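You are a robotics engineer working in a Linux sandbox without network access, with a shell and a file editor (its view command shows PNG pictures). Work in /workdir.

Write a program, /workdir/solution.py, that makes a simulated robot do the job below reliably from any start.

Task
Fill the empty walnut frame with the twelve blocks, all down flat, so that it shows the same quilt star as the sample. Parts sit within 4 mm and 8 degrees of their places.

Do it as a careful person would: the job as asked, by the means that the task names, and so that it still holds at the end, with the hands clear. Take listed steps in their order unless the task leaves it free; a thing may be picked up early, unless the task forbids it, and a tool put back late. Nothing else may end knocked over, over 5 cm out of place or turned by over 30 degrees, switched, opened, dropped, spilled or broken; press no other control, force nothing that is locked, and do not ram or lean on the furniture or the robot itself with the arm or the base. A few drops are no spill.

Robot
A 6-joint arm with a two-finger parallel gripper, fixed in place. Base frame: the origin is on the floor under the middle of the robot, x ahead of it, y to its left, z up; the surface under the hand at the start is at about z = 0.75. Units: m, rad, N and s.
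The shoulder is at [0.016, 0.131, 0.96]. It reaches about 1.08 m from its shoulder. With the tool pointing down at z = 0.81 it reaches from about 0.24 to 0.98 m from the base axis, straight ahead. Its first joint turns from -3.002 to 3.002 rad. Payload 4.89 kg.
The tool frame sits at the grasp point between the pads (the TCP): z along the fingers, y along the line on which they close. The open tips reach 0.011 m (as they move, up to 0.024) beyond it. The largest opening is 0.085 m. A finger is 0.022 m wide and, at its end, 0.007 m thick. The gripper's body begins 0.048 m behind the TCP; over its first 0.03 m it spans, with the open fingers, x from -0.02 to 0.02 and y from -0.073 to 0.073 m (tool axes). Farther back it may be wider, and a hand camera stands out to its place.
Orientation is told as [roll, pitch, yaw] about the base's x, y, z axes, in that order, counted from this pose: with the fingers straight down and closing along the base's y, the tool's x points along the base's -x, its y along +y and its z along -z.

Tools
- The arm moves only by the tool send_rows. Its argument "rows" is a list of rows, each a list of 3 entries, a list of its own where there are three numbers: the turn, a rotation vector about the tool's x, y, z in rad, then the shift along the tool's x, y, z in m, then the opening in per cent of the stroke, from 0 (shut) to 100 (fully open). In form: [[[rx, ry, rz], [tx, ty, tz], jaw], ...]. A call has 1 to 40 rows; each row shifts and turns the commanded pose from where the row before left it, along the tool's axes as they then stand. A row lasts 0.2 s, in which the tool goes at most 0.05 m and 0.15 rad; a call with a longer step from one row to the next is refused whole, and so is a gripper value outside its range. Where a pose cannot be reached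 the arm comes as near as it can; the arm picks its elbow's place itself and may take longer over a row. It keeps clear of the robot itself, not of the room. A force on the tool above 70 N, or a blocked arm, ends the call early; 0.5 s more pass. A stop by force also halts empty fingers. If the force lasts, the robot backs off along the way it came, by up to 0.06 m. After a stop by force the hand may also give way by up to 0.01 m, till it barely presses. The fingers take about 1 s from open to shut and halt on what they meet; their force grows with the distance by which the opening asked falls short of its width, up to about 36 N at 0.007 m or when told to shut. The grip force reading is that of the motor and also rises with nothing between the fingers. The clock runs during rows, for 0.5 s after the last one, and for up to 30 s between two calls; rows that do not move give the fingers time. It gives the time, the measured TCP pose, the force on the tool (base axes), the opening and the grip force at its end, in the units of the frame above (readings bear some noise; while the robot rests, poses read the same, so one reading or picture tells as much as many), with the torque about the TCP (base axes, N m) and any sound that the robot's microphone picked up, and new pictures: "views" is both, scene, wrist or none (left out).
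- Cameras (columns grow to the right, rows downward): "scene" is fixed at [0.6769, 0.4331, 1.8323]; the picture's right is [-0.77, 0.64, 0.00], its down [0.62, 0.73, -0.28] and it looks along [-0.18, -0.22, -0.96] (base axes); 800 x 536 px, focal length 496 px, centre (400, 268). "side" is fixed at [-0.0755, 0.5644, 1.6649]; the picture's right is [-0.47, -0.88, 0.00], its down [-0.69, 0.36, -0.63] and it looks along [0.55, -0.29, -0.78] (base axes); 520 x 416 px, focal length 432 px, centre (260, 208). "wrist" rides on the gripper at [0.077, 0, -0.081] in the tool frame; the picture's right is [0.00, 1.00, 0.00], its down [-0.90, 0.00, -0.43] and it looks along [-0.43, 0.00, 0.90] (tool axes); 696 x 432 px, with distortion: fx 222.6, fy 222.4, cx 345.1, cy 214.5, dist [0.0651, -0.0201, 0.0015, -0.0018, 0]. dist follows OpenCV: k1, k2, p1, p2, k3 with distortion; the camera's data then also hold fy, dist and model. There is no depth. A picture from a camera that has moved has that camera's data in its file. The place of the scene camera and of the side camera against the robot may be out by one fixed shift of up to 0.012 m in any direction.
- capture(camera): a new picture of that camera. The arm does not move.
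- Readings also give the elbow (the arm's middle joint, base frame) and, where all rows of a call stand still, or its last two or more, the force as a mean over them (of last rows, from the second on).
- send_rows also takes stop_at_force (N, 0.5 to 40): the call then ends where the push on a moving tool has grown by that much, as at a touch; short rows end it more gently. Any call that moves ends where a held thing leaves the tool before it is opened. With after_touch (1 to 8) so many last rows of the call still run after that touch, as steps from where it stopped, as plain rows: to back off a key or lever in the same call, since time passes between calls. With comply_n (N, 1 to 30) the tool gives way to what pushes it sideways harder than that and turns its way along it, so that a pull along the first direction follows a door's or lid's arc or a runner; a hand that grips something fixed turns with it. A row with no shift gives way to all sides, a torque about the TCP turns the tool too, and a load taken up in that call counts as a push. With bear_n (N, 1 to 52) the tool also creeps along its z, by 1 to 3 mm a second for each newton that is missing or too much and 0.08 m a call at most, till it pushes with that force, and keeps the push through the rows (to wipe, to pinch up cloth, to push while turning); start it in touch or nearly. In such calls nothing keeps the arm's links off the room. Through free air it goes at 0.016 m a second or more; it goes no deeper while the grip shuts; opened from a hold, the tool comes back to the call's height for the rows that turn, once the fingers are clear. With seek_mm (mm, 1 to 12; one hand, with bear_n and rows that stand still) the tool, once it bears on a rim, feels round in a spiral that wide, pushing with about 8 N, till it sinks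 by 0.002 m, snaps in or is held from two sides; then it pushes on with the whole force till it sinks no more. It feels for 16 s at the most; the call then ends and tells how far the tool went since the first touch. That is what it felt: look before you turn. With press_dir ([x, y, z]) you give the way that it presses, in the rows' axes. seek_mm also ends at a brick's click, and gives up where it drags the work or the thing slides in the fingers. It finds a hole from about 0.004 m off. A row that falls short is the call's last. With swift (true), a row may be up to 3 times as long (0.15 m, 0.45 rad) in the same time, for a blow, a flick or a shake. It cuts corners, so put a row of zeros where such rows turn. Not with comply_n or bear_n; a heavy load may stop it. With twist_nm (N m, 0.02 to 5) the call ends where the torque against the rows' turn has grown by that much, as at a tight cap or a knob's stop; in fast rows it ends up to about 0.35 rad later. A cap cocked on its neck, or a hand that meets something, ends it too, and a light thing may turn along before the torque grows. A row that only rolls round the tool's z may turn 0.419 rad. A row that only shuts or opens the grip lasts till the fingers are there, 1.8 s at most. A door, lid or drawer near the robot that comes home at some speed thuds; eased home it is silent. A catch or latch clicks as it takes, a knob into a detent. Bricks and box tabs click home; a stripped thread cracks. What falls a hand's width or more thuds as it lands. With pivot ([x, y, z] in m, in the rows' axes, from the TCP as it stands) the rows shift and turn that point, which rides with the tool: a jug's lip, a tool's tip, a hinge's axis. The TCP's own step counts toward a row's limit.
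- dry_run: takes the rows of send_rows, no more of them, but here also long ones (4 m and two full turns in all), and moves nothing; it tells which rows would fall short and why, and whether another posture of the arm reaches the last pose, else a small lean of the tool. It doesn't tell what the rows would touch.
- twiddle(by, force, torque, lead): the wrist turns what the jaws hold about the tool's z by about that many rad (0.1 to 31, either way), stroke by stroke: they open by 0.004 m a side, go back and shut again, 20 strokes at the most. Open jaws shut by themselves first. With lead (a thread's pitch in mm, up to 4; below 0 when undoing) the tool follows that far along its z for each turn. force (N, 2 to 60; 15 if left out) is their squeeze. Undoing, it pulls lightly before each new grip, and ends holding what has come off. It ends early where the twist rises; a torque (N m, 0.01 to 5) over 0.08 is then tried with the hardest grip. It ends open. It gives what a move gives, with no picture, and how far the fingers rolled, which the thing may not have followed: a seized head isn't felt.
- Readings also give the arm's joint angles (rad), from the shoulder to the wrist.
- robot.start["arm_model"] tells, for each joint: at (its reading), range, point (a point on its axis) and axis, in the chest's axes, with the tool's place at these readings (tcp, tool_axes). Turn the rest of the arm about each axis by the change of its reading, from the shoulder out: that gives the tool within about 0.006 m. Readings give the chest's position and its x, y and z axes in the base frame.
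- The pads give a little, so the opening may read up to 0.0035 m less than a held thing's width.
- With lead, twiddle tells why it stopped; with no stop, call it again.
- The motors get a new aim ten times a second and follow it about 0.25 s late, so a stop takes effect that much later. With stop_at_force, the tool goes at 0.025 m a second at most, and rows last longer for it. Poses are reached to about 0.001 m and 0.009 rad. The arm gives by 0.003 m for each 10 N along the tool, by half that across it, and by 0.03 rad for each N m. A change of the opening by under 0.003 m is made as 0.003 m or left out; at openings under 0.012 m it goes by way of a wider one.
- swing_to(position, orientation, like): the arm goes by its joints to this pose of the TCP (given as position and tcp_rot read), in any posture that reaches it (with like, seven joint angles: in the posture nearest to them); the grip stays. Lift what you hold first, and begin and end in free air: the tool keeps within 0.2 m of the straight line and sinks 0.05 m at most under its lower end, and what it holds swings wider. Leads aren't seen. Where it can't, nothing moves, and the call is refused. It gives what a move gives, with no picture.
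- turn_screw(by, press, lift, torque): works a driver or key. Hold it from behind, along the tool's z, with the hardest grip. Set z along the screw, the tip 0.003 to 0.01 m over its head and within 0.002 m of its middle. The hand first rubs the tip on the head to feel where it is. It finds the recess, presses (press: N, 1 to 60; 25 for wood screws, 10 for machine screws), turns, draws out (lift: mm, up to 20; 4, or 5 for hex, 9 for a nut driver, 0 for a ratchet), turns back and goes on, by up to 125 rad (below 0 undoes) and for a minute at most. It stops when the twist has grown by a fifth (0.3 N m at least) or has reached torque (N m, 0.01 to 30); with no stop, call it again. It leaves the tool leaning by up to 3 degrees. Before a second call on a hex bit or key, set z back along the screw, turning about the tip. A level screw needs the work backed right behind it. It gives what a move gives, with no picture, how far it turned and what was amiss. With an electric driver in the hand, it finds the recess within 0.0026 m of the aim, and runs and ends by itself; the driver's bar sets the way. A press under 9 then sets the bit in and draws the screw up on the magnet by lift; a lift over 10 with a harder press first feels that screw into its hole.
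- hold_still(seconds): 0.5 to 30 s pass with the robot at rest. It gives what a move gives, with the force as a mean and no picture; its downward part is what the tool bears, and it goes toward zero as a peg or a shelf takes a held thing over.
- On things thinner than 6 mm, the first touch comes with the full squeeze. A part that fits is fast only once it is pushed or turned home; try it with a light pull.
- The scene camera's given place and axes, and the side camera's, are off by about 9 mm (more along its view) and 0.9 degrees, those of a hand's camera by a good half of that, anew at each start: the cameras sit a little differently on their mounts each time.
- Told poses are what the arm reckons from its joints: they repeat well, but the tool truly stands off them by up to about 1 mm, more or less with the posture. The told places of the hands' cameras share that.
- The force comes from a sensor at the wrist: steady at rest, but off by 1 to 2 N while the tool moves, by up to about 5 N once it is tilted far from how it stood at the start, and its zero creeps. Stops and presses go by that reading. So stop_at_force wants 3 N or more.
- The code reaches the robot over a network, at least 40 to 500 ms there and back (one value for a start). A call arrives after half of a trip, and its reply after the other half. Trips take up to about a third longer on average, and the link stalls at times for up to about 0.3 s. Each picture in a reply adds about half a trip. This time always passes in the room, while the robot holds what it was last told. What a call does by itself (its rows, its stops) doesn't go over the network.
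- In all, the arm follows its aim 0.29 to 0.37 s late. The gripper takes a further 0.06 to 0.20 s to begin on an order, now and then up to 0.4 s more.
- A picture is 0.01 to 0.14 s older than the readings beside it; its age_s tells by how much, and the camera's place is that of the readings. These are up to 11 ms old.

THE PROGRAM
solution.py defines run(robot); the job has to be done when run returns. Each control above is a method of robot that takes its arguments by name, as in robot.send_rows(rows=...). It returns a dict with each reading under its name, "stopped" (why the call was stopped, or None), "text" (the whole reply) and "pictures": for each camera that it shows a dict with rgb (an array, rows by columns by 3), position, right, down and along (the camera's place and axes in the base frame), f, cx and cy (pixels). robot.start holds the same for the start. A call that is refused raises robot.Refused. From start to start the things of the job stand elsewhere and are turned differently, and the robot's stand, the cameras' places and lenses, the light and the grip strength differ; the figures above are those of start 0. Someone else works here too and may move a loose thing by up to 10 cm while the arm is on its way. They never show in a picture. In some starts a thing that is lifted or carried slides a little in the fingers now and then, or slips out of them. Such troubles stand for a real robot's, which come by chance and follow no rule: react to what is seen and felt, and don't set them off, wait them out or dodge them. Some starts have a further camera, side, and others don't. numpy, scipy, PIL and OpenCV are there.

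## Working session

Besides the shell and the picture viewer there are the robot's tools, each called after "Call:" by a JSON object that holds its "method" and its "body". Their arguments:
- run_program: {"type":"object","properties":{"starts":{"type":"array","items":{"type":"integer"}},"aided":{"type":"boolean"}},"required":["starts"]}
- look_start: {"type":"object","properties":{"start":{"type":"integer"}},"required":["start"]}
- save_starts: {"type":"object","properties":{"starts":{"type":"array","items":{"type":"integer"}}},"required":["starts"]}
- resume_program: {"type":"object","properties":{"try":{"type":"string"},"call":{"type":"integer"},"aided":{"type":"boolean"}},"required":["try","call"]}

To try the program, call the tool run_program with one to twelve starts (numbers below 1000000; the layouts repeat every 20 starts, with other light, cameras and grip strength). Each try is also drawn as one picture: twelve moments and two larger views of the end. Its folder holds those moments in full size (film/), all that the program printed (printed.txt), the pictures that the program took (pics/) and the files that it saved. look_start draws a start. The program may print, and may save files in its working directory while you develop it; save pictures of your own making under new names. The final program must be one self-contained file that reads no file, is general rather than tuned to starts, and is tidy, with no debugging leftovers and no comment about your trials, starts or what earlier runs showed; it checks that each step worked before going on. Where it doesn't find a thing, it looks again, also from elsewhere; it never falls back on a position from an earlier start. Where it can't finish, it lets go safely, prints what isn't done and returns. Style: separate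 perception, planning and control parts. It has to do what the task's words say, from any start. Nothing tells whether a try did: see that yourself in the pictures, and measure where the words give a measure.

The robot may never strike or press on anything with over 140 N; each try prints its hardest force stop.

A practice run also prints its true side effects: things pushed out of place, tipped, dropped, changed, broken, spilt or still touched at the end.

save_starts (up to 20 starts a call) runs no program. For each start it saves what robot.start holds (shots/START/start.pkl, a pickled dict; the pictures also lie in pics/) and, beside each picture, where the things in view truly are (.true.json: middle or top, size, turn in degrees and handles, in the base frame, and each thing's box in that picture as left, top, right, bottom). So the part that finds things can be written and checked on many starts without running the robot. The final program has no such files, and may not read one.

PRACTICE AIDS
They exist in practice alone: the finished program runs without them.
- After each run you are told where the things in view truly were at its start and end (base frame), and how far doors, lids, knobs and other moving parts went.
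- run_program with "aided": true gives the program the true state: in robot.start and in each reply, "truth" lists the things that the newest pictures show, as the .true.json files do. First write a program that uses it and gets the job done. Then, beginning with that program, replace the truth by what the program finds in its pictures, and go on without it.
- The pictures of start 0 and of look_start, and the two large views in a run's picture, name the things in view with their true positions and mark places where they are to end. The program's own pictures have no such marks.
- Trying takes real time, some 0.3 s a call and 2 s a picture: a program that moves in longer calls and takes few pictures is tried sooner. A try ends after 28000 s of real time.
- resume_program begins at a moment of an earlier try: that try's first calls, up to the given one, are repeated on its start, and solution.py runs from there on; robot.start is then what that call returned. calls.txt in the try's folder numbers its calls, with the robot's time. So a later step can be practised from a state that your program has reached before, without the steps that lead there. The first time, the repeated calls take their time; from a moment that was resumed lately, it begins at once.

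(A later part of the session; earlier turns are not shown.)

```bash
cd /workdir; cat src/e_star.py src/f_relief.py src/g_plan.py
```

```text
# ---- the star ------------------------------------------------------------------------

CELLS = [cell for cell in product((-1.5, -0.5, 0.5, 1.5), repeat=2) if 1.5 in np.abs(cell)]
DESIGNS = [("yellow", 0)] + list(product(("red", "teal"), range(4)))


def design_match(view, centres, axes):
    """For many poses of a star's face: each cell's agreement with each design, and its share seen."""
    spots = lattice(*[np.linspace(-0.0135, 0.0135, 6)] * 2, [0.0])
    points = (np.c_[CELLS, np.zeros(len(CELLS))][:, None] * CELL + spots).reshape(-1, 3)
    pixels = view.project(centres[:, None] + points @ axes.transpose(0, 2, 1))
    pixels = pixels.reshape(len(centres), len(CELLS), len(spots), 2)
    paint = pick(view.paint, pixels)
    side = np.sign(np.round(turn(2, QUARTER * np.arange(4)) @ [1, 1, 0] @ spots.T, 6)).T
    coloured, white = (side > 0) / np.abs(side).sum(0), (side < 0) / np.abs(side).sum(0)
    matches = [pick(view.warm, pixels).mean(-1, keepdims=True)]
    matches += [paint[..., PAINTS.index(colour)] @ coloured + paint[..., 3] @ white for colour in ("red", "teal")]
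    return np.concatenate(matches, -1), pick(view.usable, pixels).mean(-1)


def spot_sample(views, frame):
    """The place above the table, away from the frame, where red and teal crowd most."""
    step = 0.006
    x, y = np.arange(0.2, 1.2, step), np.arange(-0.7, 1.2, step)
    places = lattice(x, y, [TABLE_Z + 0.09])
    crowd = np.zeros((len(x), len(y)))
    for view in views:
        pixels = view.project(places).reshape(len(x), len(y), 2)
        shares = cv2.GaussianBlur(np.maximum(pick(view.paint, pixels)[..., 1:], 0), (0, 0), 0.03 / step)
        crowd += np.cbrt(shares.min(-1) ** 2 * shares[..., 2])
    crowd = np.where(frame.distance(places) > 0.1, crowd.ravel(), 0)
    return places[crowd.argmax()]


def read_sample(views, near):
    """The sample's face as a flat box and its designs by cell, or None if it can't be read.

    The face's x axis points up its slope and its z axis out of it.
    """
    def poses(rows):
        return rows[:, :3], turn(2, rows[:, 3]) @ turn(1, -rows[:, 4])

    def score(rows, looks):
        centres, axes = poses(rows)
        return sum(design_match(view, centres, axes)[0][..., 1:].max(-1).clip(0).sum(-1) ** 2
                   * (((view.eye - centres) * axes[..., 2]).sum(-1) > 0) for view in looks)

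    random = np.random.default_rng(0)
    heading = np.arctan2(*(near - views[0].eye)[1::-1])
    rows = np.r_[near, heading, 0.8] + random.uniform(-1, 1, (5000, 5)) * [0.045, 0.045, 0.04, 1.2, 0.6]
    rough = np.concatenate([score(part, views[:1]) for part in np.split(rows, 10)])
    fits = [climb(lambda r: score(r, views), row, (0.008, 0.008, 0.008, 0.12, 0.12), 9, 80, 0.78)
            for row in rows[np.argsort(-rough)[:5]]]
    centres, axes = poses(max(fits, key=lambda fit: fit[1])[0][None])
    matches, seen = zip(*(design_match(view, centres, axes) for view in views))
    match = np.sum(matches, axis=0)[0] / np.maximum(np.sum(seen, axis=0)[0], 0.5)[:, None]
    star = {}
    for cell, row in zip(CELLS, match):
        second, best = np.sort(row[1:])[-2:]
        if best > 0.45 and best > second + 0.15:
            star[cell] = DESIGNS[1 + row[1:].argmax()]
        elif best < 0.2 and row[0] > -0.5:
            star[cell] = DESIGNS[0]
    if sorted(colour for colour, _ in star.values()) != sorted(PAINTS[:3] * 4):
        return None
    return Box(centres[0], axes[0], np.array([FRAME_HALF, FRAME_HALF, 0.0])), star


def sample_boxes(face):
    """The room taken by the sample: its board, the foot under it and the prop behind it."""
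    board = Box(face.to_world([0, 0, -0.017]), face.axes, face.half + 0.017 * UP)
    level = turn(2, face.yaw)
    depth = (board.corners() @ level)[:, 0]
    middle, half = board.centre @ level, np.ptp(depth) / 2
    height = board.centre[2] - TABLE_Z
    foot = Box(level @ [middle[0] - 0.005, middle[1], TABLE_Z + 0.012], level, np.array([half + 0.01, FRAME_HALF, 0.012]))
    prop = Box(level @ [middle[0] + half / 2, middle[1], TABLE_Z + height / 2], level,
               np.array([half / 2, 0.06, height / 2]))
    return [board, foot, prop]


def seated(frame, cell, design):
    """The block of that design as it lies when it is down in its cell."""
    centre = [cell[0] * CELL, cell[1] * CELL, FLOOR_HEIGHT - FRAME_HEIGHT / 2 + BLOCK_HALF[2]]
    return Block(frame.to_world(centre), frame.axes @ turn(2, design[1] * QUARTER), BLOCK_HALF, design[0])


def cell_agreement(views, frame, star):
    """For each cell of the frame, how well it shows its design (-1 to 1); NaN where unseen."""
    face = frame.to_world((FLOOR_HEIGHT - FRAME_HEIGHT / 2 + 2 * BLOCK_HALF[2]) * UP)
    matches, seen = zip(*(design_match(view, face[None], frame.axes[None]) for view in views))
    match, seen = np.sum(matches, axis=0)[0], np.sum(seen, axis=0)[0]
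    return {cell: match[i, DESIGNS.index(star[cell])] / seen[i] if seen[i] > 0.6 else np.nan
            for i, cell in enumerate(CELLS)}


# ---- the rest of the table -----------------------------------------------------------

class Relief:
    """How high something may stand at each spot: up to the lowest point that a view saw past."""
    STEP, TOP = 0.008, TABLE_Z + 0.17
    X, Y = np.arange(0.1, 1.2, STEP), np.arange(-0.8, 1.1, STEP)

    def __init__(self):
        self.heights = np.full((len(self.X), len(self.Y)), self.TOP)

    def add(self, view, known):
        """Take in a view; the `known` boxes are dealt with elsewhere and count as bare table."""
        open_rays = np.maximum(view.bare, view.outline(known, 0.003) * view.usable)
        for level in np.arange(TABLE_Z + 0.002, self.TOP, self.STEP):
            cells = np.argwhere(self.heights > level)
            places = np.c_[self.X[cells[:, 0]], self.Y[cells[:, 1]], np.full(len(cells), level)]
            self.heights[tuple(cells[pick(open_rays, view.project(places)) > 0.5].T)] = level

    def clear_up_to(self, x):
        """The room between the robot and its work is free, though the floor there isn't wood."""
        self.heights[self.X < x] = TABLE_Z

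    def above(self, points):
        """By how much something may rise above each point."""
        cells = np.round((points[..., :2] - [self.X[0], self.Y[0]]) / self.STEP).astype(int)
        cells = np.clip(cells, 0, np.array(self.heights.shape) - 1)
        return self.heights[cells[..., 0], cells[..., 1]] - points[..., 2]


# ======================================================================================
# Planning
# ======================================================================================

CAMERA = np.array([0.077, 0.0, -0.081])
WIDE, NARROW = 0.048, 0.041
LOOK_BACK = 0.07
CARRY_Z = TABLE_Z + FLOOR_HEIGHT + 3 * BLOCK_HALF[2] + 0.007
LEAST_GAP = 0.0012


class Reach:
    """What the arm can reach, from the joint axes that it reports."""
    TWIST_LIMIT = 2.85

    def __init__(self, start):
        model, chest = start["arm_model"], np.array(start["chest axes"])
        point, axis = np.array(model["point"]), np.array(model["axis"])
        wrist = point[6] + axis[6] * ((point[5] - point[6]) @ axis[6])
        upper, fore, self.knuckle = (np.linalg.norm(np.cross(a - b, axis[1]))
                                     for a, b in ((point[1], point[3]), (point[3], point[4]), (point[4], wrist)))
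        self.span = upper + fore
        self.base = start["chest position"] + point[0] @ chest
        self.offset = (wrist - point[0]) @ axis[1]
        self.tool = np.linalg.norm(model["tcp"] - wrist)

    def posture(self, position, axes):
        """The first and the last joint's angles, and by how much the arm could still stretch."""
        wrist = position - self.tool * axes[:, 2] - self.base
        heading = np.arctan2(wrist[1], wrist[0]) - np.arcsin(min(self.offset / np.hypot(*wrist[:2]), 1))
        across = np.array([-np.sin(heading), np.cos(heading), 0])
        ahead = unit(np.cross(axes[:, 2], across))
        slack = self.span - np.linalg.norm(wrist - self.knuckle * ahead - self.offset * across)
        return heading, np.arctan2(ahead @ axes[:, 1], -ahead @ axes[:, 0]), slack

    def pose(self, position, axes):
        """That tool pose, with its yaw wound the way the wrist has to turn."""
        roll, pitch, yaw = Rotation.from_matrix(axes @ TOOL_DOWN).as_euler("xyz")
        heading, twist, _ = self.posture(position, axes)
        return Pose(position, heading - twist + wrap(yaw - heading + twist), pitch, roll)

    def holding(self, held, target):
        """The tool pose that puts a held block at a target."""
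        axes = target.axes @ held.axes.T
        return self.pose(target.centre - axes @ held.centre, axes)

    def strain(self, pose):
        """0 for an easy pose, rising towards the limits and infinite beyond them."""
        heading, twist, slack = self.posture(pose.position, pose.axes)
        twist = abs(heading - pose.yaw + wrap(twist - heading + pose.yaw))
        if slack < 0.007 or twist > self.TWIST_LIMIT:
            return np.inf
        return 15 * max(0.025 - slack, 0) + max(twist - 2.6, 0)

    def bearing(self, point):
        return np.arctan2(*(point - self.base)[1::-1])

    def looking(self, target, distance, yaw=0.0, lean=0.0):
        """A pose that shows a point clear of the fingers, leaning outwards as far as it has to."""
        outward = turn(2, self.bearing(target))
        for extra in np.arange(0, 0.9, 0.1):
            axes = outward @ turn(1, -extra) @ outward.T @ turn(2, yaw) @ turn(1, -lean) @ TOOL_DOWN
            pose = self.pose(target - axes @ (distance * unit(np.array([-0.2, 0, 1])) + CAMERA), axes)
            if self.strain(pose) < 0.1:
                break
        return pose


@dataclass
class Scene:
    """What is known of the table."""
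    frame: Box = None
    sample: list = field(default_factory=list)
    star: dict = field(default_factory=dict)
    loose: list = field(default_factory=list)
    filled: set = field(default_factory=set)
    relief: Relief = field(default_factory=Relief)
    ground: list = field(default_factory=list)
    balked: list = field(default_factory=list)

    def seated_blocks(self, frame=None):
        return [seated(frame or self.frame, cell, self.star[cell]) for cell in self.filled]

    def obstacles(self, but=None):
        boxes = [self.frame, *self.seated_blocks(), *self.loose]
        boxes += [replace(box, half=box.half + 0.008) for box in self.sample]
        return [box for box in boxes if box is not None and box is not but]

    def missing(self, colour):
        """How many blocks of a colour are neither in the frame nor known to lie about."""
        wanted = sum(design[0] == colour for cell, design in self.star.items() if cell not in self.filled)
        return wanted - sum(block.colour == colour for block in self.loose)

    def empty_neighbours(self, cell):
        return [other for other in CELLS
                if other not in self.filled and np.abs(np.subtract(cell, other)).sum() == 1]

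    def open_cells(self, colour):
        """Empty cells for a colour, but none that would leave no room for a finger by a corner."""
        return [cell for cell, design in self.star.items() if design[0] == colour and cell not in self.filled
                and not any(is_corner(other) and len(self.empty_neighbours(other)) == 1
                            for other in self.empty_neighbours(cell))]


def is_corner(cell):
    return abs(cell[0]) == abs(cell[1])


@lru_cache
def hand_points(opening, spacing):
    """Points on the gripper, its camera and the wrist, in the tool frame; dense on the pads."""
    boxes = hand_boxes(opening) + [Box(CAMERA + [0.006, 0, -0.016], np.eye(3), np.full(3, 0.024)),
                                   Box(np.array([0, 0, -0.23]), np.eye(3), np.array([0.045, 0.045, 0.075]))]
    return np.concatenate([box.skin(spacing * (1 if i < 2 else 2 if i < 6 else 4)) for i, box in enumerate(boxes)])


def clearance(points, boxes):
    """The least distance of points from the table and from the boxes, up to 0.02."""
    gap = min(points[:, 2].min() - TABLE_Z, 0.02)
    for box in boxes:
        near = points[np.abs(points - box.centre).max(1) < np.linalg.norm(box.half) + 0.02]
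        if len(near):
            gap = min(gap, box.distance(near).min())
    return gap


def hand_cost(scene, reach, poses, opening, obstacles):
    """What speaks against the hand being at these poses; infinite if it can't be."""
    strain = max(reach.strain(pose) for pose in poses)
    if strain == np.inf:
        return np.inf
    points = np.concatenate([pose.position + hand_points(opening, 0.005) @ pose.axes.T for pose in poses])
    gap = clearance(points, obstacles)
    if gap < LEAST_GAP:
        return np.inf
    doubt = np.clip(scene.relief.above(points) / 0.03, 0, 1).mean()
    return strain + 60 * max(0.005 - gap, 0) + 12 * doubt


# ---- taking a block and putting it down ----------------------------------------------

@dataclass
class Grasp:
    block: Block
    held: Block
    pose: Pose
    opening: float
    cost: float


@dataclass
class Placing:
    """Where a held block is to go: into a cell, or without one onto a free spot of the table."""
    cell: tuple
    target: Block
    cost: float


def grasps(reach, block):
    """Ways to take a block by two opposite sides, shallow enough for the frame or deep."""
    for across in (sign * block.axes[:, i] for i in (0, 1) for sign in (1, -1)):
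        if abs(across[2]) > 0.65:
            continue
        down = unit(across * across[2] - UP)
        for lean in np.radians([0, 10, -10, 20, -20, 30, -30, 45, -45, 60, -60]):
            axes = np.column_stack([np.cross(across, down), across, down]) @ turn(1, lean)
            twin = min(block.lookalikes(), key=lambda twin: round(twin.axes[:, 2] @ axes[:, 2], 6))
            normal = twin.axes[:, 2]
            facing, sideways = -normal @ axes[:, 2], abs(normal @ axes[:, 0])
            for aim, lowest, least_facing in ((0.005, -0.0005, 0.85), (0.0, -0.006, 0.4)):
                if facing < least_facing:
                    continue
                depth = (aim - lowest - 0.011 * sideways) / facing - finger_reach(2 * BLOCK_HALF[0])
                pose = reach.pose(block.centre + aim * normal + depth * axes[:, 2], axes)
                for opening in (WIDE, NARROW):
                    yield Grasp(twin, in_hand(twin, pose), pose, opening, 1.5 * abs(lean) + 0.1 * (opening < WIDE))


def grasp_cost(scene, reach, grasp, block):
    """What speaks against a grasp where the block lies, such as a like one that was balked."""
    balked = sum(np.linalg.norm(pose.position - grasp.pose.position) < 0.03
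                 and abs(pose.axes[:, 1] @ grasp.pose.axes[:, 1]) > 0.8 for pose in scene.balked)
    poses = [grasp.pose.backed(distance) for distance in (0, 0.02, LOOK_BACK)]
    return 0.8 * balked + hand_cost(scene, reach, poses, grasp.opening, scene.obstacles(but=block))


def hovering(target):
    return target.shifted(max(CARRY_Z - target.centre[2], 0) * UP)


def cell_placing(scene, reach, held, cells):
    """The best cell for a held block, with the fingers across the channel, or None."""
    options = []
    for cell in cells:
        for target in seated(scene.frame, cell, scene.star[cell]).lookalikes():
            if target.axes[2, 2] < 0:
                continue
            poses = [reach.holding(held, place) for place in (target, hovering(target))]
            front, across = (scene.frame.axes.T @ poses[0].axes)[:2, :2].T
            if not is_corner(cell) and np.abs(across).argmax() != np.abs(cell).argmax():
                continue
            cost = hand_cost(scene, reach, poses, NARROW, scene.obstacles()) + 0.1 * (front @ cell > 0)
            options.append(Placing(cell, target, cost))
    return min((option for option in options if option.cost < np.inf), key=lambda option: option.cost, default=None)


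def free_spots(scene, reach):
    """Bare places among those where blocks and frame have lain, the roomiest first."""
    hull = cv2.convexHull(np.array(scene.ground, np.float32)[:, :2] * 1000)
    x, y = (np.arange(low, high, 0.015) for low, high in zip(hull.min((0, 1)) / 1000, hull.max((0, 1)) / 1000))
    spots = np.array([spot for spot in lattice(x, y, [TABLE_Z + BLOCK_HALF[2]])
                      if cv2.pointPolygonTest(hull, tuple(spot[:2] * 1000), False) >= 0])
    room = np.min([box.distance(spots) for box in scene.obstacles()], axis=0)
    around = spots[:, None] + lattice(*[np.linspace(-0.028, 0.028, 7)] * 2, [-0.007])
    cost = 30 * np.maximum(0.06 - room, 0) + 10 * (scene.relief.above(around) > 0).mean(1)
    cost += 2 * scene.frame.distance(spots) + 10 * np.maximum(np.linalg.norm(spots - reach.base, axis=1) - 0.8, 0)
    for box in scene.sample:
        cost += 10 * np.maximum(0.15 - box.distance(spots), 0)
    for pose in scene.balked:
        cost += np.linalg.norm(spots - pose.position, axis=1) < 0.06
    return [spots[i] for i in np.argsort(cost) if room[i] > 0.028]


def table_placing(scene, reach, held, spots, yaw):
    """The best way to lay a held block flat on one of the spots with the wrist near a yaw, or None."""
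    for spot in spots[:20:4]:
        options = []
        for angle in scene.frame.yaw + QUARTER * np.arange(4):
            target = replace(held, centre=spot, axes=turn(2, angle))
            poses = [reach.holding(held, place) for place in (target, hovering(target))]
            cost = hand_cost(scene, reach, poses + [poses[0].backed(LOOK_BACK)], WIDE, scene.obstacles())
            options.append(Placing(None, target, 1.5 + cost + 0.05 * abs(poses[0].yaw - yaw)))
        best = min(options, key=lambda option: option.cost)
        if best.cost < np.inf:
            return best
    return None


def plan_transfer(scene, reach):
    """The easiest next (block, grasp, placing), or None.

    Blocks that lie askew come first, then the corners. A block that can't go
    straight into a cell is first laid down where it is easy to take.
    """
    candidates = []
    for block in scene.loose:
        cells = scene.open_cells(block.colour)
        delay = scene.frame.distance(block.centre) - 0.6 * any(map(is_corner, cells)) - 3 * (not block.lies_flat)
        if cells or not block.lies_flat:
            candidates += [(delay + grasp.cost, block, grasp) for grasp in grasps(reach, block)]
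    spots, best, least = free_spots(scene, reach), None, np.inf
    for cost, block, grasp in sorted(candidates, key=lambda candidate: candidate[0]):
        if cost < least:
            cost += grasp_cost(scene, reach, grasp, block)
        if cost >= least:
            continue
        rest = replace(scene, loose=[other for other in scene.loose if other is not block])
        placing = cell_placing(rest, reach, grasp.held, scene.open_cells(block.colour) if block.lies_flat else [])
        if placing is None and cost + 1.5 < least:
            placing = table_placing(rest, reach, grasp.held, spots, grasp.pose.yaw)
        if placing is not None:
            cost += placing.cost + 0.03 * abs(reach.holding(grasp.held, placing.target).yaw - grasp.pose.yaw)
            if cost < least:
                best, least = (block, grasp, placing), cost
    return best


def seating_shifts(scene, cell, tool):
    """Where a block enters its cell and where it ends, both from the cell's middle.

    It enters towards an empty neighbour and ends drawn away from it, leaving that one more room.
    """
    ways = [scene.frame.axes[:, :2] @ np.subtract(other, cell) for other in scene.empty_neighbours(cell)]
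    if len(ways) == 2 and not is_corner(cell):
    entry = sum((0.003 * way for way in ways if abs(way @ tool.axes[:, 1]) < 0.5), np.zeros(3))
    return entry, -(0.001 if is_corner(cell) else 0.0015) * sum(ways, np.zeros(3))


# ---- paths ---------------------------------------------------------------------------

def plan_path(scene, reach, start, goal, held):
    """Poses that lead to the goal as low as is safe, so that a block that slips falls little."""
    load = [] if held is None else [held.skin(0.017)]
    shape = np.concatenate([hand_points(WIDE, 0.008), *load])
    obstacles = scene.obstacles()

    def raised(pose, rise):
        for share in np.linspace(0, 1, 6):
            lifted = pose.shifted(rise * unit(UP + share * unit((reach.base - pose.position) * [1, 1, 0])))
            if reach.strain(lifted) < np.inf:
                break
        return lifted

    def path_for(rise, first, last):
        a, b = raised(start, rise), raised(goal, rise)
        early, late = a.towards(b, first).position, a.towards(b, last).position
        return [a, replace(a, position=early), replace(b, position=late), b, goal]

    def cost_of(path):
        steps = [step for a, b in zip([start] + path, path) for step in a.steps_to(b, 0.025, 0.25)]
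        beyond = sum(reach.strain(step) == np.inf for step in steps)
        points = np.concatenate([step.position + shape @ step.axes.T for step in steps])
        doubt = np.clip(scene.relief.above(points) / 0.03, 0, 1).sum() / len(shape)
        return 5 * beyond + 1000 * max(0.004 - clearance(points, obstacles), 0) + doubt

    best, least = None, np.inf
    for rise, (first, last) in product((0, 0.02, 0.05, 0.09, 0.14, 0.2), ((0, 1), (0.6, 1), (0, 0.4))):
        cost = 3 * rise + 0.04 * (last - first < 1)
        if cost < least:
            path = path_for(rise, first, last)
            cost += cost_of(path)
            if cost < least:
                best, least = path, cost
    return best
```

```bash
cd /workdir; cat src/h_arm.py src/i_job.py; cat dev/z_dev.py dev/build.sh dev/stage.sh
```

```text
# ======================================================================================
# Control
# ======================================================================================

class Trouble(Exception):
    """A step has not worked."""


class Arm:
    """Moves the tool by rows that are reckoned from its measured pose."""
    STROKE, SQUEEZE, TOUCH = 0.085, 0.021, 4.0
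    TURN_SLACK = np.radians(0.45)
    STILL = (np.zeros(3), np.zeros(3))

    def __init__(self, robot):
        self.robot, self.reading = robot, robot.start
        self.opening = min(self.width, self.STROKE)
        self.mount = np.zeros(6)

    @property
    def pose(self):
        roll, pitch, yaw = self.reading["tcp_rot"]
        wound = self.reading["joint angles"][0] - self.reading["joint angles"][-1]
        return Pose(np.array(self.reading["position"]), wound + wrap(yaw - wound), pitch, roll)

    @property
    def width(self):
        return self.reading["gripper_width"]

    @property
    def holds_block(self):
        return self.opening == self.SQUEEZE and abs(self.width - 2 * BLOCK_HALF[0]) < 0.003

    def send(self, steps, **options):
        """Run (turn, shift) steps; False if they were stopped."""
        rows = [[spin.tolist(), shift.tolist(), 100 * self.opening / self.STROKE] for spin, shift in steps]
        for first in range(0, len(rows), 40):
            try:
                self.reading = self.robot.send_rows(rows=rows[first:first + 40], **options)
            except self.robot.Refused as refusal:
                raise Trouble(f"a move was refused: {refusal}") from refusal
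            if self.reading["stopped"]:
                return False
        return True

    def look(self):
        self.send([self.STILL], views="wrist")
        return View(self.reading["pictures"]["wrist"], self.pose, self.width, self.mount)

    def grip(self, opening):
        self.opening = opening
        self.send([self.STILL])

    def follow(self, path, pace=0.035):
        """Go through poses in free air, pausing at each; False unless it got to the last."""
        steps, here = [], self.pose
        for goal in path:
            if np.abs(goal.vector - here.vector).max() > 1e-6:
                poses = [here, *here.steps_to(goal, pace, 0.13)]
                steps += [a.offset_to(b) for a, b in zip(poses, poses[1:])] + [self.STILL]
            here = goal
        went = self.send(steps)
        spin, shift = self.pose.offset_to(path[-1])
        return went and np.linalg.norm(shift) < 0.012 and np.linalg.norm(spin) < 0.06

    def align(self, goal, slack):
        """Close a small gap to a pose until it is within the slack along the tool's axes."""
        for gain in (1.0, 0.8, 0.8, 0.6, 0.6):
            spin, shift = self.pose.offset_to(goal)
            spin = spin * (np.abs(spin) > self.TURN_SLACK)
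            if not spin.any() and (np.abs(shift) < slack).all():
                break
            count = int(max(np.linalg.norm(shift) / 0.01, np.linalg.norm(spin) / 0.1)) + 1
            if not self.send([(gain * spin / count, gain * shift / count)] * count):
                return False
        return True

    def feel(self, shift, pace):
        """Go straight by a shift; False if something is touched on the way."""
        count = int(np.linalg.norm(shift) / pace) + 1
        return self.send([(np.zeros(3), shift @ self.pose.axes / count)] * count, stop_at_force=self.TOUCH)


# ======================================================================================
# The job
# ======================================================================================

class Job:
    def __init__(self, robot):
        self.start = robot.start
        self.arm, self.reach, self.scene = Arm(robot), Reach(robot.start), Scene()
        self.held = None

    # ---- moving and looking ----

    def check(self, worked, what):
        """Raise Trouble if the held block has gone or the step has not worked."""
        if self.held is not None and not self.arm.holds_block:
            raise Trouble(f"a {self.held.colour} block has slipped from the fingers")
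        if not worked:
            raise Trouble(what)

    def travel(self, goal):
        for _ in range(2):
            arrived = self.arm.follow(plan_path(self.scene, self.reach, self.arm.pose, goal, self.held))
            if arrived or self.arm.reading["stopped"]:
                break
        self.check(arrived, "the arm has not got where it was sent")

    def look_at(self, target, distance, yaw=0.0, lean=0.0):
        self.travel(self.reach.looking(target, distance, yaw, lean))
        return self.arm.look()

    # ---- getting to know the table ----

    def hiders(self, frame):
        load = [] if self.held is None else [carried(self.held, self.arm.pose)]
        return [*self.scene.seated_blocks(frame), *self.scene.loose, *load]

    def track_frame(self, view):
        """Follow the frame in a view, however far it has been moved; False if it isn't seen."""
        last, slack = self.scene.frame, 1.2 if self.arm.mount.any() else 4.0
        frame, agreement = fit_frame(view, last, self.hiders, slack) if last else (None, 0)
        if agreement < 0.6:
            _, frame = spot_frame(view)
            if frame is None:
                return False
            yaw = last.yaw + wrap(frame.yaw - last.yaw, QUARTER) if last else frame.yaw
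            frame, agreement = fit_frame(view, frame_box(*frame.centre[:2], yaw), self.hiders, slack)
        note("track", round(agreement, 2), (frame.centre[:2] * 1e3).round(1), round(np.degrees(frame.yaw), 2))
        if agreement >= 0.6:
            self.scene.frame = frame
        return agreement >= 0.6

    def find_frame(self, guesses):
        """Look for the frame at the guessed places, then all over the table; the view that shows it."""
        for place in [*guesses, *lattice([0.6, 0.8], [0.3, 0.0, 0.6, -0.3], [TABLE_Z])]:
            view = self.look_at(place, 0.32)
            if self.track_frame(view):
                return view
        raise Trouble("the frame is not to be seen")

    def calibrate_camera(self):
        """Find the frame and, from views around it, how the hand's camera really sits."""
        sightings = [spot_frame(View(picture)) for name, picture in self.start["pictures"].items() if name != "wrist"]
        guesses = [frame.centre for match, frame in sorted(sightings, key=lambda s: -s[0]) if match > 0.2]
        for _ in range(4):
            views, frames = [self.find_frame(guesses)], [self.scene.frame]
            self.scene.relief.add(views[0], frames)
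            for aside, distance, yaw in ((0, 0.19, 1.5), (0.055, 0.165, 0), (-0.055, 0.165, 0), (0, 0.19, -1.5)):
                view = self.look_at(self.scene.frame.centre + [0, aside, 0], distance, yaw)
                if self.track_frame(view):
                    views, frames = views + [view], frames + [self.scene.frame]
            guesses = [self.scene.frame.centre]
            if len(views) == 5:
                mount, frame, agreement = calibrate(views, frames)
                if agreement > 0.6:
                    self.arm.mount, self.scene.frame = mount, frame
                    return views
        raise Trouble("the views of the frame do not agree")

    def survey(self, offsets):
        return [self.look_at(self.scene.frame.centre + [x, y, 0], 0.33) for x, y in offsets]

    def study_sample(self, views):
        """Look at the sample from several sides until its star can be read."""
        near, looks = spot_sample(views, self.scene.frame), []
        for swing in (-0.6, 0.0, -1.1, 0.5, -0.3, 1.0):
            looks.insert(0, self.look_at(near, 0.29, self.reach.bearing(near) + swing, 0.45))
            near = spot_sample(looks, self.scene.frame)
            reading = read_sample(looks[:2], near) if len(looks) > 1 else None
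            if reading:
                self.scene.sample, self.scene.star = sample_boxes(reading[0]), reading[1]
                return looks
        raise Trouble("the sample can't be read")

    def note_blocks(self, views):
        """Add the missing blocks that lie flat in these views."""
        scene = self.scene
        for colour in PAINTS[:3]:
            if scene.missing(colour) > 0:
                found = find_flat_blocks(views, colour, scene.frame.centre, scene.obstacles())
                scene.loose += found[:scene.missing(colour)]

    def prepare(self):
        scene = self.scene
        self.arm.grip(WIDE)
        views = self.calibrate_camera()
        views += self.survey([(0.02, -0.26), (0.02, 0.24)])
        looks = self.study_sample(views)
        self.note_blocks(views + looks)
        scene.ground += [*scene.frame.corners(), *(block.centre for block in scene.loose)]
        for view in views + looks:
            scene.relief.add(view, [scene.frame, *scene.loose])
        scene.relief.clear_up_to(min(point[0] for point in scene.ground))

    def search(self):
        self.track_frame(self.look_at(self.scene.frame.centre, 0.3))
        self.note_blocks(self.survey([(0.02, -0.26), (0.02, 0), (0.02, 0.24)]))

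    # ---- one block ----

    def pick_up(self, block, grasp):
        arm, scene = self.arm, self.scene
        arm.grip(grasp.opening)
        self.travel(grasp.pose.backed(LOOK_BACK))
        view = arm.look()
        seen = fit_flat_block([view], block.colour, block.centre)
        scene.loose.remove(block)
        if not is_sure([view], seen):
            self.note_blocks([view])
            raise Trouble(f"a {block.colour} block is not where it was")
        seen = max(seen.lookalikes(), key=lambda twin: np.sum(twin.axes * grasp.block.axes))
        scene.loose.append(seen)
        grasp = replace(grasp, pose=self.reach.holding(grasp.held, seen))
        self.check(grasp_cost(scene, self.reach, grasp, seen) < np.inf, "the block lies otherwise than planned")
        near = grasp.pose.backed(0.025)
        if (arm.align(grasp.pose.backed(LOOK_BACK), 0.003) and arm.feel(near.position - arm.pose.position, 0.005)
                and arm.align(near, 0.0009) and arm.feel(grasp.pose.position - near.position, 0.003)):
            arm.grip(arm.SQUEEZE)
        if not arm.holds_block:
            scene.balked.append(grasp.pose)
            arm.grip(grasp.opening)
            arm.follow([grasp.pose.backed(LOOK_BACK)])
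            raise Trouble(f"the fingers have not got hold of a {block.colour} block")
        scene.loose.remove(seen)
        centre = in_hand(seen, arm.pose).centre * [1, 0, 1]
        self.held = replace(grasp.held, centre=centre)
        back = -grasp.pose.axes[:, 2]
        rise = max(CARRY_Z - seen.centre[2], 0.025)
        arm.follow([arm.pose.shifted(0.004 * UP), arm.pose.shifted(back * rise / back[2])], 0.02)
        self.check(True, "")

    def inspect_held(self, view):
        """Measure how the block sits between the fingers; True if it has slid."""
        block, slid = fit_held_block(view, carried(self.held, view.tool))
        note("held", None if block is None else ((in_hand(block, view.tool).centre - self.held.centre) * 1e3).round(1), slid)
        if block is not None:
            self.held = in_hand(block, view.tool)
        return slid or block is None

    def let_go(self):
        self.arm.grip(WIDE)
        self.held = None
        self.arm.follow([self.arm.pose.backed(LOOK_BACK)], 0.02)

    def lower_into(self, cell, target, nudge):
        """Lower the held block into its cell by touch; True once it stands on the floor."""
        arm = self.arm
        entry, final = seating_shifts(self.scene, cell, arm.pose)

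        def pose(shift, height):
            return self.reach.holding(self.held, target.shifted(shift + height * UP))

        entry = entry + nudge * arm.pose.axes[:, 1]
        rim = FRAME_HEIGHT - FLOOR_HEIGHT
        for above, below, slack in ((CARRY_Z - target.centre[2], rim + 0.003, (0.0007, 0.0009, 0.002)),
                                    (rim + 0.003, 0.003, (0.0009, 0.0004, 0.001))):
            if not (arm.align(pose(entry, above), slack)
                    and arm.feel((pose(entry, below).position - arm.pose.position) * UP, 0.002)):
                note("balked at", (arm.pose.offset_to(pose(entry, 0))[1] * 1e3).round(1), arm.reading["torque"])
                return False
        note("in", (arm.pose.offset_to(pose(entry, 0))[1] * 1e3).round(1), arm.reading["force"])
        arm.feel(pose(final, 0.003).position - arm.pose.position, 0.002)
        touched = not arm.feel(-0.007 * UP, 0.0012)
        note("floor", touched, (arm.pose.offset_to(pose(final, 0))[1] * 1e3).round(1), arm.reading["force"])
        return touched and arm.holds_block and abs(arm.pose.position[2] - pose(final, 0).position[2]) < 0.0025

    def insert(self, cell):
        """Set the held block into its cell; False if it is still in the hand."""
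        scene, nudges = self.scene, [0, 0, 0.001, -0.001]
        for _ in range(7):
            placing = cell_placing(scene, self.reach, self.held, [cell])
            if placing is None or not nudges:
                break
            self.travel(self.reach.holding(self.held, hovering(placing.target)))
            view = self.arm.look()
            self.check(True, "")
            slid = self.inspect_held(view)
            if slid:
                break
            if not self.track_frame(view):
                self.find_frame([scene.frame.centre])
                continue
            target = max(seated(scene.frame, cell, scene.star[cell]).lookalikes(),
                         key=lambda twin: np.sum(twin.axes * placing.target.axes))
            note("frame", ((target.centre - placing.target.centre) * 1e3).round(1))
            if np.linalg.norm(target.centre - placing.target.centre) > 0.008:
                continue
            if self.lower_into(cell, target, nudges.pop(0)):
                self.let_go()
                scene.filled.add(cell)
                view = self.arm.look()
                seen = self.track_frame(view)
                note("placed", seen, round(cell_agreement([view], scene.frame, scene.star)[cell], 2))
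                return True
            self.check(True, "")
            self.arm.follow([self.arm.pose.shifted((CARRY_Z - carried(self.held, self.arm.pose).centre[2]) * UP)], 0.02)
        return False

    def lay_down(self):
        """Lay the held block flat on a free spot of the table."""
        arm, scene = self.arm, self.scene
        for _ in range(4):
            placing = table_placing(scene, self.reach, self.held, free_spots(scene, self.reach), arm.pose.yaw)
            self.check(placing is not None, "there is no free spot to lay a block down")
            hover, down = (self.reach.holding(self.held, place) for place in (hovering(placing.target), placing.target))
            self.travel(hover)
            touched = not arm.feel(down.position - hover.position - 0.008 * UP, 0.0025)
            self.check(True, "")
            if touched and arm.pose.position[2] < down.position[2] + 0.012:
                self.let_go()
                scene.loose.append(placing.target)
                return
            scene.balked.append(down)
            arm.follow([hover], 0.02)
        raise Trouble("a block can't be laid down")

    def fill(self):
        for _ in range(30):
            if len(self.scene.filled) == len(CELLS):
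                return
            try:
                transfer = plan_transfer(self.scene, self.reach)
                if transfer is None:
                    self.search()
                    continue
                block, grasp, placing = transfer
                note("plan", block.colour, block.centre.round(3), placing.cell, np.round([grasp.pose.yaw, grasp.pose.pitch, grasp.opening, placing.cost], 2))
                self.pick_up(block, grasp)
                if placing.cell is None or not self.insert(placing.cell):
                    self.lay_down()
            except Trouble as trouble:
                note("trouble", trouble)
                if self.held is not None and not self.arm.holds_block:
                    self.held = None
                    self.arm.grip(WIDE)
                    place = np.r_[self.arm.pose.position[:2], TABLE_Z]
                    views = [self.look_at(place, 0.22, yaw) for yaw in (-1.0, 1.0, 0.0)]
                    self.note_blocks(views)
                elif self.held is not None:
                    self.lay_down()


def run(robot):
    job = Job(robot)
    try:
        job.prepare()
        note("prepared", [b.colour[0] for b in job.scene.loose], job.arm.mount.round(4))
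        job.fill()
        view = job.look_at(job.scene.frame.centre, 0.25)
        job.track_frame(view)
        note("final", np.round(list(cell_agreement([view], job.scene.frame, job.scene.star).values()), 2))
    except Trouble as trouble:
        print(f"Not done: {trouble}.")


import pickle as _pickle, traceback as _tb, time as _time
_LOG, _NOTES = [], []
def note(*a):
    _NOTES.append(f"[{len(_LOG)}] " + " ".join(str(x) for x in a))
class _Proxy:
    def __init__(s, r):
        s.r, s.start, s.Refused = r, r.start, r.Refused
        s.keep('start', {}, r.start)
    def keep(s, n, k, l):
        d = dict(l); d['pictures'] = {c: {a: b for a, b in p.items() if a != 'rgb'} for c, p in l.get('pictures', {}).items()}
        _LOG.append((n, k, d))
    def __getattr__(s, n):
        def call(**k):
            l = getattr(s.r, n)(**k); s.keep(n, k, l); return l
        return call
_run = run
def run(robot):
    t = _time.process_time()
    try:
        _run(_Proxy(robot))
    except Exception:
        note(_tb.format_exc()); print(_tb.format_exc()[-600:])
    note('cpu', round(_time.process_time() - t))
    _pickle.dump(_LOG, open('log.pkl', 'wb'))
    open('notes.txt', 'w').write("\n".join(_NOTES) + "\n")
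cd /workdir; cat src/[a-z]_*.py > dev/sol.py; echo 'def note(*a): pass' >> dev/sol.py
cd /workdir; sh dev/build.sh; cat src/[a-z]_*.py dev/z_dev.py > solution.py
```

```bash
cd /workdir; cat dev/rp.py dev/t_cal2.py dev/t_close.py dev/t2.py dev/sh.py dev/summ.py dev/t_plan.py; ls runs; ls runs/007_start1 | head -30; du -sh runs shots; df -h /workdir | tail -1
```

```text
from common import *
import os; os.system('sh /workdir/dev/build.sh')
from sol import *
import sol,time
def runlog(name):
    d=glob.glob(f'/workdir/runs/{name}*')[0] if '_' not in name else f'/workdir/runs/{name}'
    L=pickle.load(open(d+'/log.pkl','rb'))
    files={c:sorted(glob.glob(f'{d}/pics/*_{c}.png'),key=lambda f:int(os.path.basename(f).split('_')[0])) for c in('wrist','scene','side')}
    for n,k,l in L:
        for c,p in l['pictures'].items(): p['file']=files[c].pop(0)
    return L
def rgb(l):
    for p in l['pictures'].values():
        if 'rgb' not in p: p['rgb']=cv2.imread(p['file'])[...,::-1].copy()
    return l
def mk(l,mount=np.zeros(6)):
    rgb(l); r=l['tcp_rot']; return View(l['pictures']['wrist'],Pose(np.array(l['position']),r[2],r[1],r[0]),l['gripper_width'],mount)
def shots(L): return [(i,l) for i,(n,k,l) in enumerate(L) if 'wrist' in l['pictures']]
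def draw(v,boxes,col=(0,255,0),scale=1):
    im=cv2.resize(v.rgb,None,fx=scale,fy=scale,interpolation=cv2.INTER_CUBIC) if scale!=1 else v.rgb.copy()
    for b in boxes:
        c=b.corners()
        for i in range(8):
            for j in (1,2,4):
                if not i&j:
                    p=(v.project(np.linspace(c[i],c[i|j],8))+.5)*scale-.5
                    cv2.polylines(im,[(np.clip(p,-3000,3000)*8).astype(np.int32)],False,col,1,cv2.LINE_AA,3)
    return im
class Replay:
    class Refused(Exception): pass
    def __init__(s,L,stop=None): s.L=L; s.i=0; s.start=rgb(L[0][2]); s.stop=stop or len(L)-1
    def __getattr__(s,n):
        def call(**k):
            if s.i>=s.stop: raise StopIteration
            s.i+=1; return rgb(s.L[s.i][2])
        return call
from rp import *
np.set_printoptions(suppress=True,linewidth=200)
import common
sets=[(os.path.basename(d),[l for i,l in shots(runlog(os.path.basename(d)))[1:6]]) for a in sys.argv[1:] for d in sorted(glob.glob(f'../runs/{a}*'))]
if len(sys.argv)>3: sets+=[(s,[l for t,l in common.pics(s,['cal'])][:5]) for s in [2,3,4,5,12,13,15,16,18,19,27,28]]
for nm,Ls in sets:
    V=[mk(l) for l in Ls]; t0=time.time()
    S=[sight_frame(v) for v in V]; ag=[round(s[1].agreement(v,s[0]),2) if s else None for s,v in zip(S,V)]
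    k=[i for i,s in enumerate(S) if s]
    m,f,a=calibrate([V[i] for i in k],[S[i] for i in k])
    print(nm,*ag,(m*1e3).round(1),f.centre[:2].round(4),round(np.degrees(f.yaw),2),round(a,2),round(time.time()-t0,1))
from rp import *
import re
np.set_printoptions(suppress=True,linewidth=200)
def runs(args): return [os.path.basename(d) for a in args for d in sorted(glob.glob(f'/workdir/runs/{a}*')) if os.path.exists(d+'/notes.txt') and 'prepared' in open(d+'/notes.txt').read()]
def notes(nm): return [(int(n[1:n.index(']')]),n[n.index(']')+2:]) for n in open(f'/workdir/runs/{nm}/notes.txt').read().splitlines() if n.startswith('[')]
def nums(s): return np.array([float(x) for x in re.findall(r'-?\d+\.\d*(?:e-?\d+)?',s)])
def mount_of(nm): return nums([n for i,n in notes(nm) if n.startswith('prepared')][0].split('] [')[-1])
if __name__=='__main__':
  for nm in runs(sys.argv[1:]):
    L=runlog(nm); m=mount_of(nm); o={}
    for i,n in notes(nm):
        if not n.startswith('plan'): continue
        c=n.split()[1]; p=nums(n)[:3]
        while i<len(L) and not L[i][2]['pictures']: i+=1
        if i>=len(L): continue
        l=L[i][2]; v=mk(l,m); b=fit_flat_block([v],c,p)
        T=[t for t in l['truth'] if 'block' in t['name']]; t=min(T,key=lambda t:np.linalg.norm(t['centre']-b.centre)); d=(b.centre-t['centre'])@v.tool.axes*1e3
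        e=block_evidence(v,b); dy=np.degrees(wrap(b.yaw-np.radians(t['yaw']),QUARTER))
        if c=='yellow' or abs(d).max()>1.8 or abs(dy)>2 or not is_sure([v],b): print(nm,i,c,d.round(1),round(dy,1),e.round(2),is_sure([v],b),round(v.tool.pitch,2))
        del l['pictures']['wrist']['rgb']
from rp import *
name=sys.argv[1]; want=[int(a) for a in sys.argv[2:]]
L=runlog(name); R=Replay(L,max(want)+1); out=[]
ff=sol.fit_frame
def spy(view,frame,hiders,slack):
    f,a=ff(view,frame,hiders,slack)
    if R.i+1 in want:
        e=frame_edges(view,f,hiders(f),2); im=draw(view,hiders(f)[-1:],(0,255,255),1.3)
        for p,m,w in zip(e.pixels,e.misses(view,f),e.weights):
            cv2.circle(im,tuple(((p+.5)*1.3).astype(int)),2,(0,255,0) if abs(m)<1.2 and w>0 else (255,0,255),-1)
        out.append(im); print(R.i+1,a,len(e.points))
    return f,a
sol.fit_frame=spy
try: sol.run(R)
except StopIteration: pass
grid(out,2)
from rp import *
L=runlog(sys.argv[1]); out=[]
for a in sys.argv[2:]:
    i=int(a)
    while 'wrist' not in L[i][2]['pictures']: i-=1
    im=rgb(L[i][2])['pictures']['wrist']['rgb'].copy(); cv2.putText(im,str(i),(5,25),0,.8,(255,255,255),2); out.append(im)
grid(out,3,scale=.8)
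import sys,glob,pickle,numpy as np,re,os
for d in sorted(sum([glob.glob(f'/workdir/runs/{a}*') for a in sys.argv[1:]],[])):
    if not os.path.exists(d+'/notes.txt'): continue
    N=open(d+'/notes.txt').read().splitlines()
    print('==',os.path.basename(d),N[-1])
    for n in N:
        w=n.split()
        k=w[1] if len(w)>1 and n[0]=='[' else 'tb'
        if k=='track' and float(w[2])>0.75: continue
        if k=='held' and n.endswith('False') and 'None' not in n and max(abs(float(x)) for x in re.findall(r'-?\d+\.\d*',n))<2: continue
        if k=='frame' and max(abs(float(x)) for x in re.findall(r'-?\d+\.\d*',n))<1.2: continue
        if k=='in' or k=='cpu': continue
        if k=='floor' and w[2]=='True' and max(abs(float(x)) for x in re.findall(r'-?\d+\.\d*',n.split(']')[1]))<1.6: continue
        if k=='placed' and w[2]=='True' and float(w[3])>0.8: continue
        if k=='plan' and 'None' not in n and abs(float(re.findall(r'-?\d+\.\d*',n.split('[')[-1])[1]))<0.01: continue
        if k=='prepared' and n.count("'")==24: continue
        if k=='final' and min(float(x) for x in re.findall(r'-?\d+\.\d*|nan',n))>0.8: print('  final ok'); continue
        print('  ',n[:220])
from t_cal import *
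import json
star=dict(zip(CELLS,[({'y':'yellow','r':'red','t':'teal'}[w[0]],int(w[1])) for w in 'y0 t3 r0 y0 r1 t2 t0 r3 y0 r2 t1 y0'.split()]))
for s in map(int,sys.argv[1:]):
    st=pickle.load(open(f'../shots/{s}/start.pkl','rb')); R=Reach(st)
    th={}
    for f in glob.glob(f'../shots/{s}/pics/*true.json'):
        for t in json.load(open(f))['things']: th[tuple(t['centre'])]=t
    th=list(th.values())
    f=[t for t in th if t['name']=='walnut frame'][0]
    sc=Scene(frame_box(*f['centre'][:2],wrap(np.radians(f['yaw']),QUARTER)),star=star); sc.relief.heights[:]=TABLE_Z
    k=0
    for t in th:
        if 'block' in t['name']:
            c='yellow' if 'corner' in t['name'] else ['red','teal'][k%2]; k+='corner' not in t['name']
            sc.loose.append(Block(np.r_[t['centre'][:2],0.761],turn(2,np.radians(t['yaw'])),BLOCK_HALF,c))
    sc.sample=sample_boxes(Box(sc.frame.centre+[-0.03,0.45,0.086],turn(1,-0.96),np.array([FRAME_HALF,FRAME_HALF,0])))
    sc.ground=[*sc.frame.corners(),*(b.centre for b in sc.loose)]
    here=Pose(np.array(st['position'])); o=[];t0=time.time();tp=0
    for i in range(20):
        tr=plan_transfer(sc,R)
        if tr is None: break
        b,g,p=tr; t1=time.time()
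        p1=plan_path(sc,R,here,g.pose.backed(LOOK_BACK),None)
        sc.loose.remove(b); hv=R.holding(g.held,hovering(p.target)); a=R.holding(g.held,hovering(g.block))
        p2=plan_path(sc,R,a,hv,g.held); tp+=time.time()-t1
        o.append(f"{b.colour[0]}{'' if p.cell else 'P'}{'' if abs(g.pose.pitch)<.01 else round(np.degrees(g.pose.pitch))}{'n'*(g.opening<WIDE)}"+('^%d'%round((p2[0].position[2]-a.position[2])*100) if p2[0].position[2]>a.position[2]+1e-4 else ''))
        if p.cell: sc.filled.add(p.cell)
        else: sc.loose.append(p.target)
        here=hv.backed(0.04)
    print(s,len(sc.filled),len(sc.loose),' '.join(o),round(time.time()-t0,1),round(tp,1))
print(vars(R), R.posture(np.array(st['position']),Pose(np.zeros(3)).axes), st['joint angles'])
002_start0
003_start1
004_start12
004_start13
004_start15
004_start16
004_start18
004_start19
004_start2
004_start27
004_start28
004_start3
004_start4
004_start5
005_start0
006_start0
007_start1
007_start2
007_start3
007_start8
calls.txt
film
film.png
log.pkl
notes.txt
pics
printed.txt
solution.py
524M	runs
84M	shots
/dev/vda        252G  2.0G   80G   3% /
```

```bash
cd /workdir/dev; cat common.py t_cal.py; python3 t_cal2.py 006 007 x
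```

```text
import pickle, numpy as np, cv2, glob, json, sys
sys.path.insert(0,'/workdir')
def load(s,run='004'): return pickle.load(open(f'/workdir/runs/{run}_start{s}/log.pkl','rb'))
def pics(s,tags=None,run='004'): return [(t,l) for t,l,_,_ in load(s,run) if 'wrist' in l.get('pictures',{}) and (tags is None or t in tags)]
def grid(L,n,name='c',scale=1):
    L=[cv2.resize(x,None,fx=scale,fy=scale,interpolation=cv2.INTER_CUBIC if scale>1 else cv2.INTER_AREA) if scale!=1 else x for x in L]
    h=max(x.shape[0] for x in L);w=max(x.shape[1] for x in L)
    L=[np.pad(x if x.ndim==3 else np.dstack([x]*3),((0,h-x.shape[0]),(0,w-x.shape[1]),(0,0))) for x in L]
    while len(L)%n: L.append(np.zeros_like(L[0]))
    cv2.imwrite(f'/workdir/dev/{name}.png',np.vstack([np.hstack(L[i:i+n]) for i in range(0,len(L),n)])[...,::-1])
from common import *
import os; os.system('sh /workdir/dev/build.sh')
from sol import *
import sol,time
def mk(l,mount=np.zeros(6)):
    r=l['tcp_rot']; return View(l['pictures']['wrist'],Pose(np.array(l['position']),r[2],r[1],r[0]),l['gripper_width'],mount)
S=[2,3,4,5,12,13,15,16,18,19,27,28]
if __name__=='__main__':
  M={}
  for s in S:
    V=[mk(l) for t,l in pics(s,['cal'])]
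    t0=time.time()
    F=[spot_frame(v) for v in V]
    t1=time.time()
    G=[fit_frame(v,f[1]) for v,f in zip(V,F)]
    m,fr,ag=calibrate(V,[g[0] for g in G])
    tr=[[x for x in l['truth'] if x['name']=='walnut frame'][0] for t,l in pics(s,['cal'])]
    print(s,np.round([f[0] for f in F],2),np.round([g[1] for g in G],2),ag.round(2),(m*1e3).round(1),((fr.centre-tr[-1]['centre'])*1e3).round(1),round(np.degrees(wrap(fr.yaw-np.radians(tr[-1]['yaw']),QUARTER)),2),round(t1-t0,1),round(time.time()-t1,1))
    print('    per view',[((fit_frame(v,fr,reaches=(2,2))[0].centre-fr.centre)[:2]*1e3).round(2).tolist() for v in V])
    M[s]=(m,fr)
  pickle.dump({s:(m,f.centre,f.yaw) for s,(m,f) in M.items()},open('mounts.pkl','wb'))
006_start0 1.0 1.0 1.0 0.97 1.0 [-1.  -0.2  3.8  1.8  3.6 -1. ] [0.5802 0.2291] 0.01 0.96 1.8
007_start1 None 0.99 1.0 0.99 1.0 [ 4.4 -1.8  1.   3.1  6.8 -5.6] [0.6347 0.2942] 2.39 0.99 2.2
007_start2 0.9 0.96 0.97 0.99 0.9 [  7.9   2.9  -0.4  -6.7   1.5 -11.2] [0.7473 0.4035] 3.51 0.9 2.1
007_start3 1.0 0.96 0.99 0.94 0.98 [-2.7  3.1 -9.2  9.2  1.5 -4.8] [0.6298 0.28  ] 0.1 0.94 2.1
007_start8 1.0 0.97 0.99 1.0 None [-8.  -0.9  4.5  6.1  2.   2.8] [0.7296 0.3811] 0.08 0.96 2.1
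2 0.95 0.98 0.97 0.89 0.86 [  7.9   3.5  -0.6  -4.2   8.3 -34.2] [0.7475 0.4034] 4.89 0.9 2.2
3 1.0 0.96 1.0 0.99 0.85 [ -3.6   3.3  -9.2   8.9   9.8 -18.7] [0.63 0.28] 1.0 0.86 2.9
4 0.7 0.96 0.97 0.98 0.85 [ -1.4   2.7   1.8   7.8  12.2 -19.6] [0.757  0.4119] 4.26 0.85 3.0
5 0.88 0.96 0.97 0.98 None [-1.2  2.2  4.   0.1 11.8 10. ] [0.728  0.2763] -0.16 0.88 2.9
12 0.76 0.65 0.85 0.88 0.72 [-1.7  4.7 -0.3  2.8  5.4  1.4] [0.6306 0.4305] 0.08 0.79 3.5
13 0.69 1.0 1.0 0.95 0.86 [  5.3  -1.4   3.8   7.4   1.2 -13.6] [0.7803 0.3114] 0.13 0.89 2.8
15 1.0 1.0 1.0 None 0.84 [-8.  -6.5  5.1  1.8 -2.2 15.5] [0.6303 0.2299] -1.13 0.85 1.5
16 0.69 0.96 0.98 0.79 None [  7.2   5.5   2.1  -7.6  -1.  -21.1] [0.7292 0.2302] 1.43 0.93 1.9
18 1.0 0.97 1.0 0.99 None [ -6.2  -0.1   3.6   4.3  19.5 -35.2] [0.7309 0.379 ] 2.04 0.96 1.5
19 1.0 1.0 1.0 0.94 0.85 [  1.3   2.7   3.6  -1.   -1.3 -17.1] [0.6279 0.2422] 6.53 0.85 1.5
27 None None 1.0 1.0 None [ 2.   3.9  2.3 -4.1  3.9  1. ] [0.7359 0.3538] -0.24 0.98 1.4
28 1.0 0.99 1.0 1.0 0.9 [  2.1  -2.6   2.6   1.8  10.7 -18. ] [0.7305 0.3792] 0.83 0.94 1.4
```

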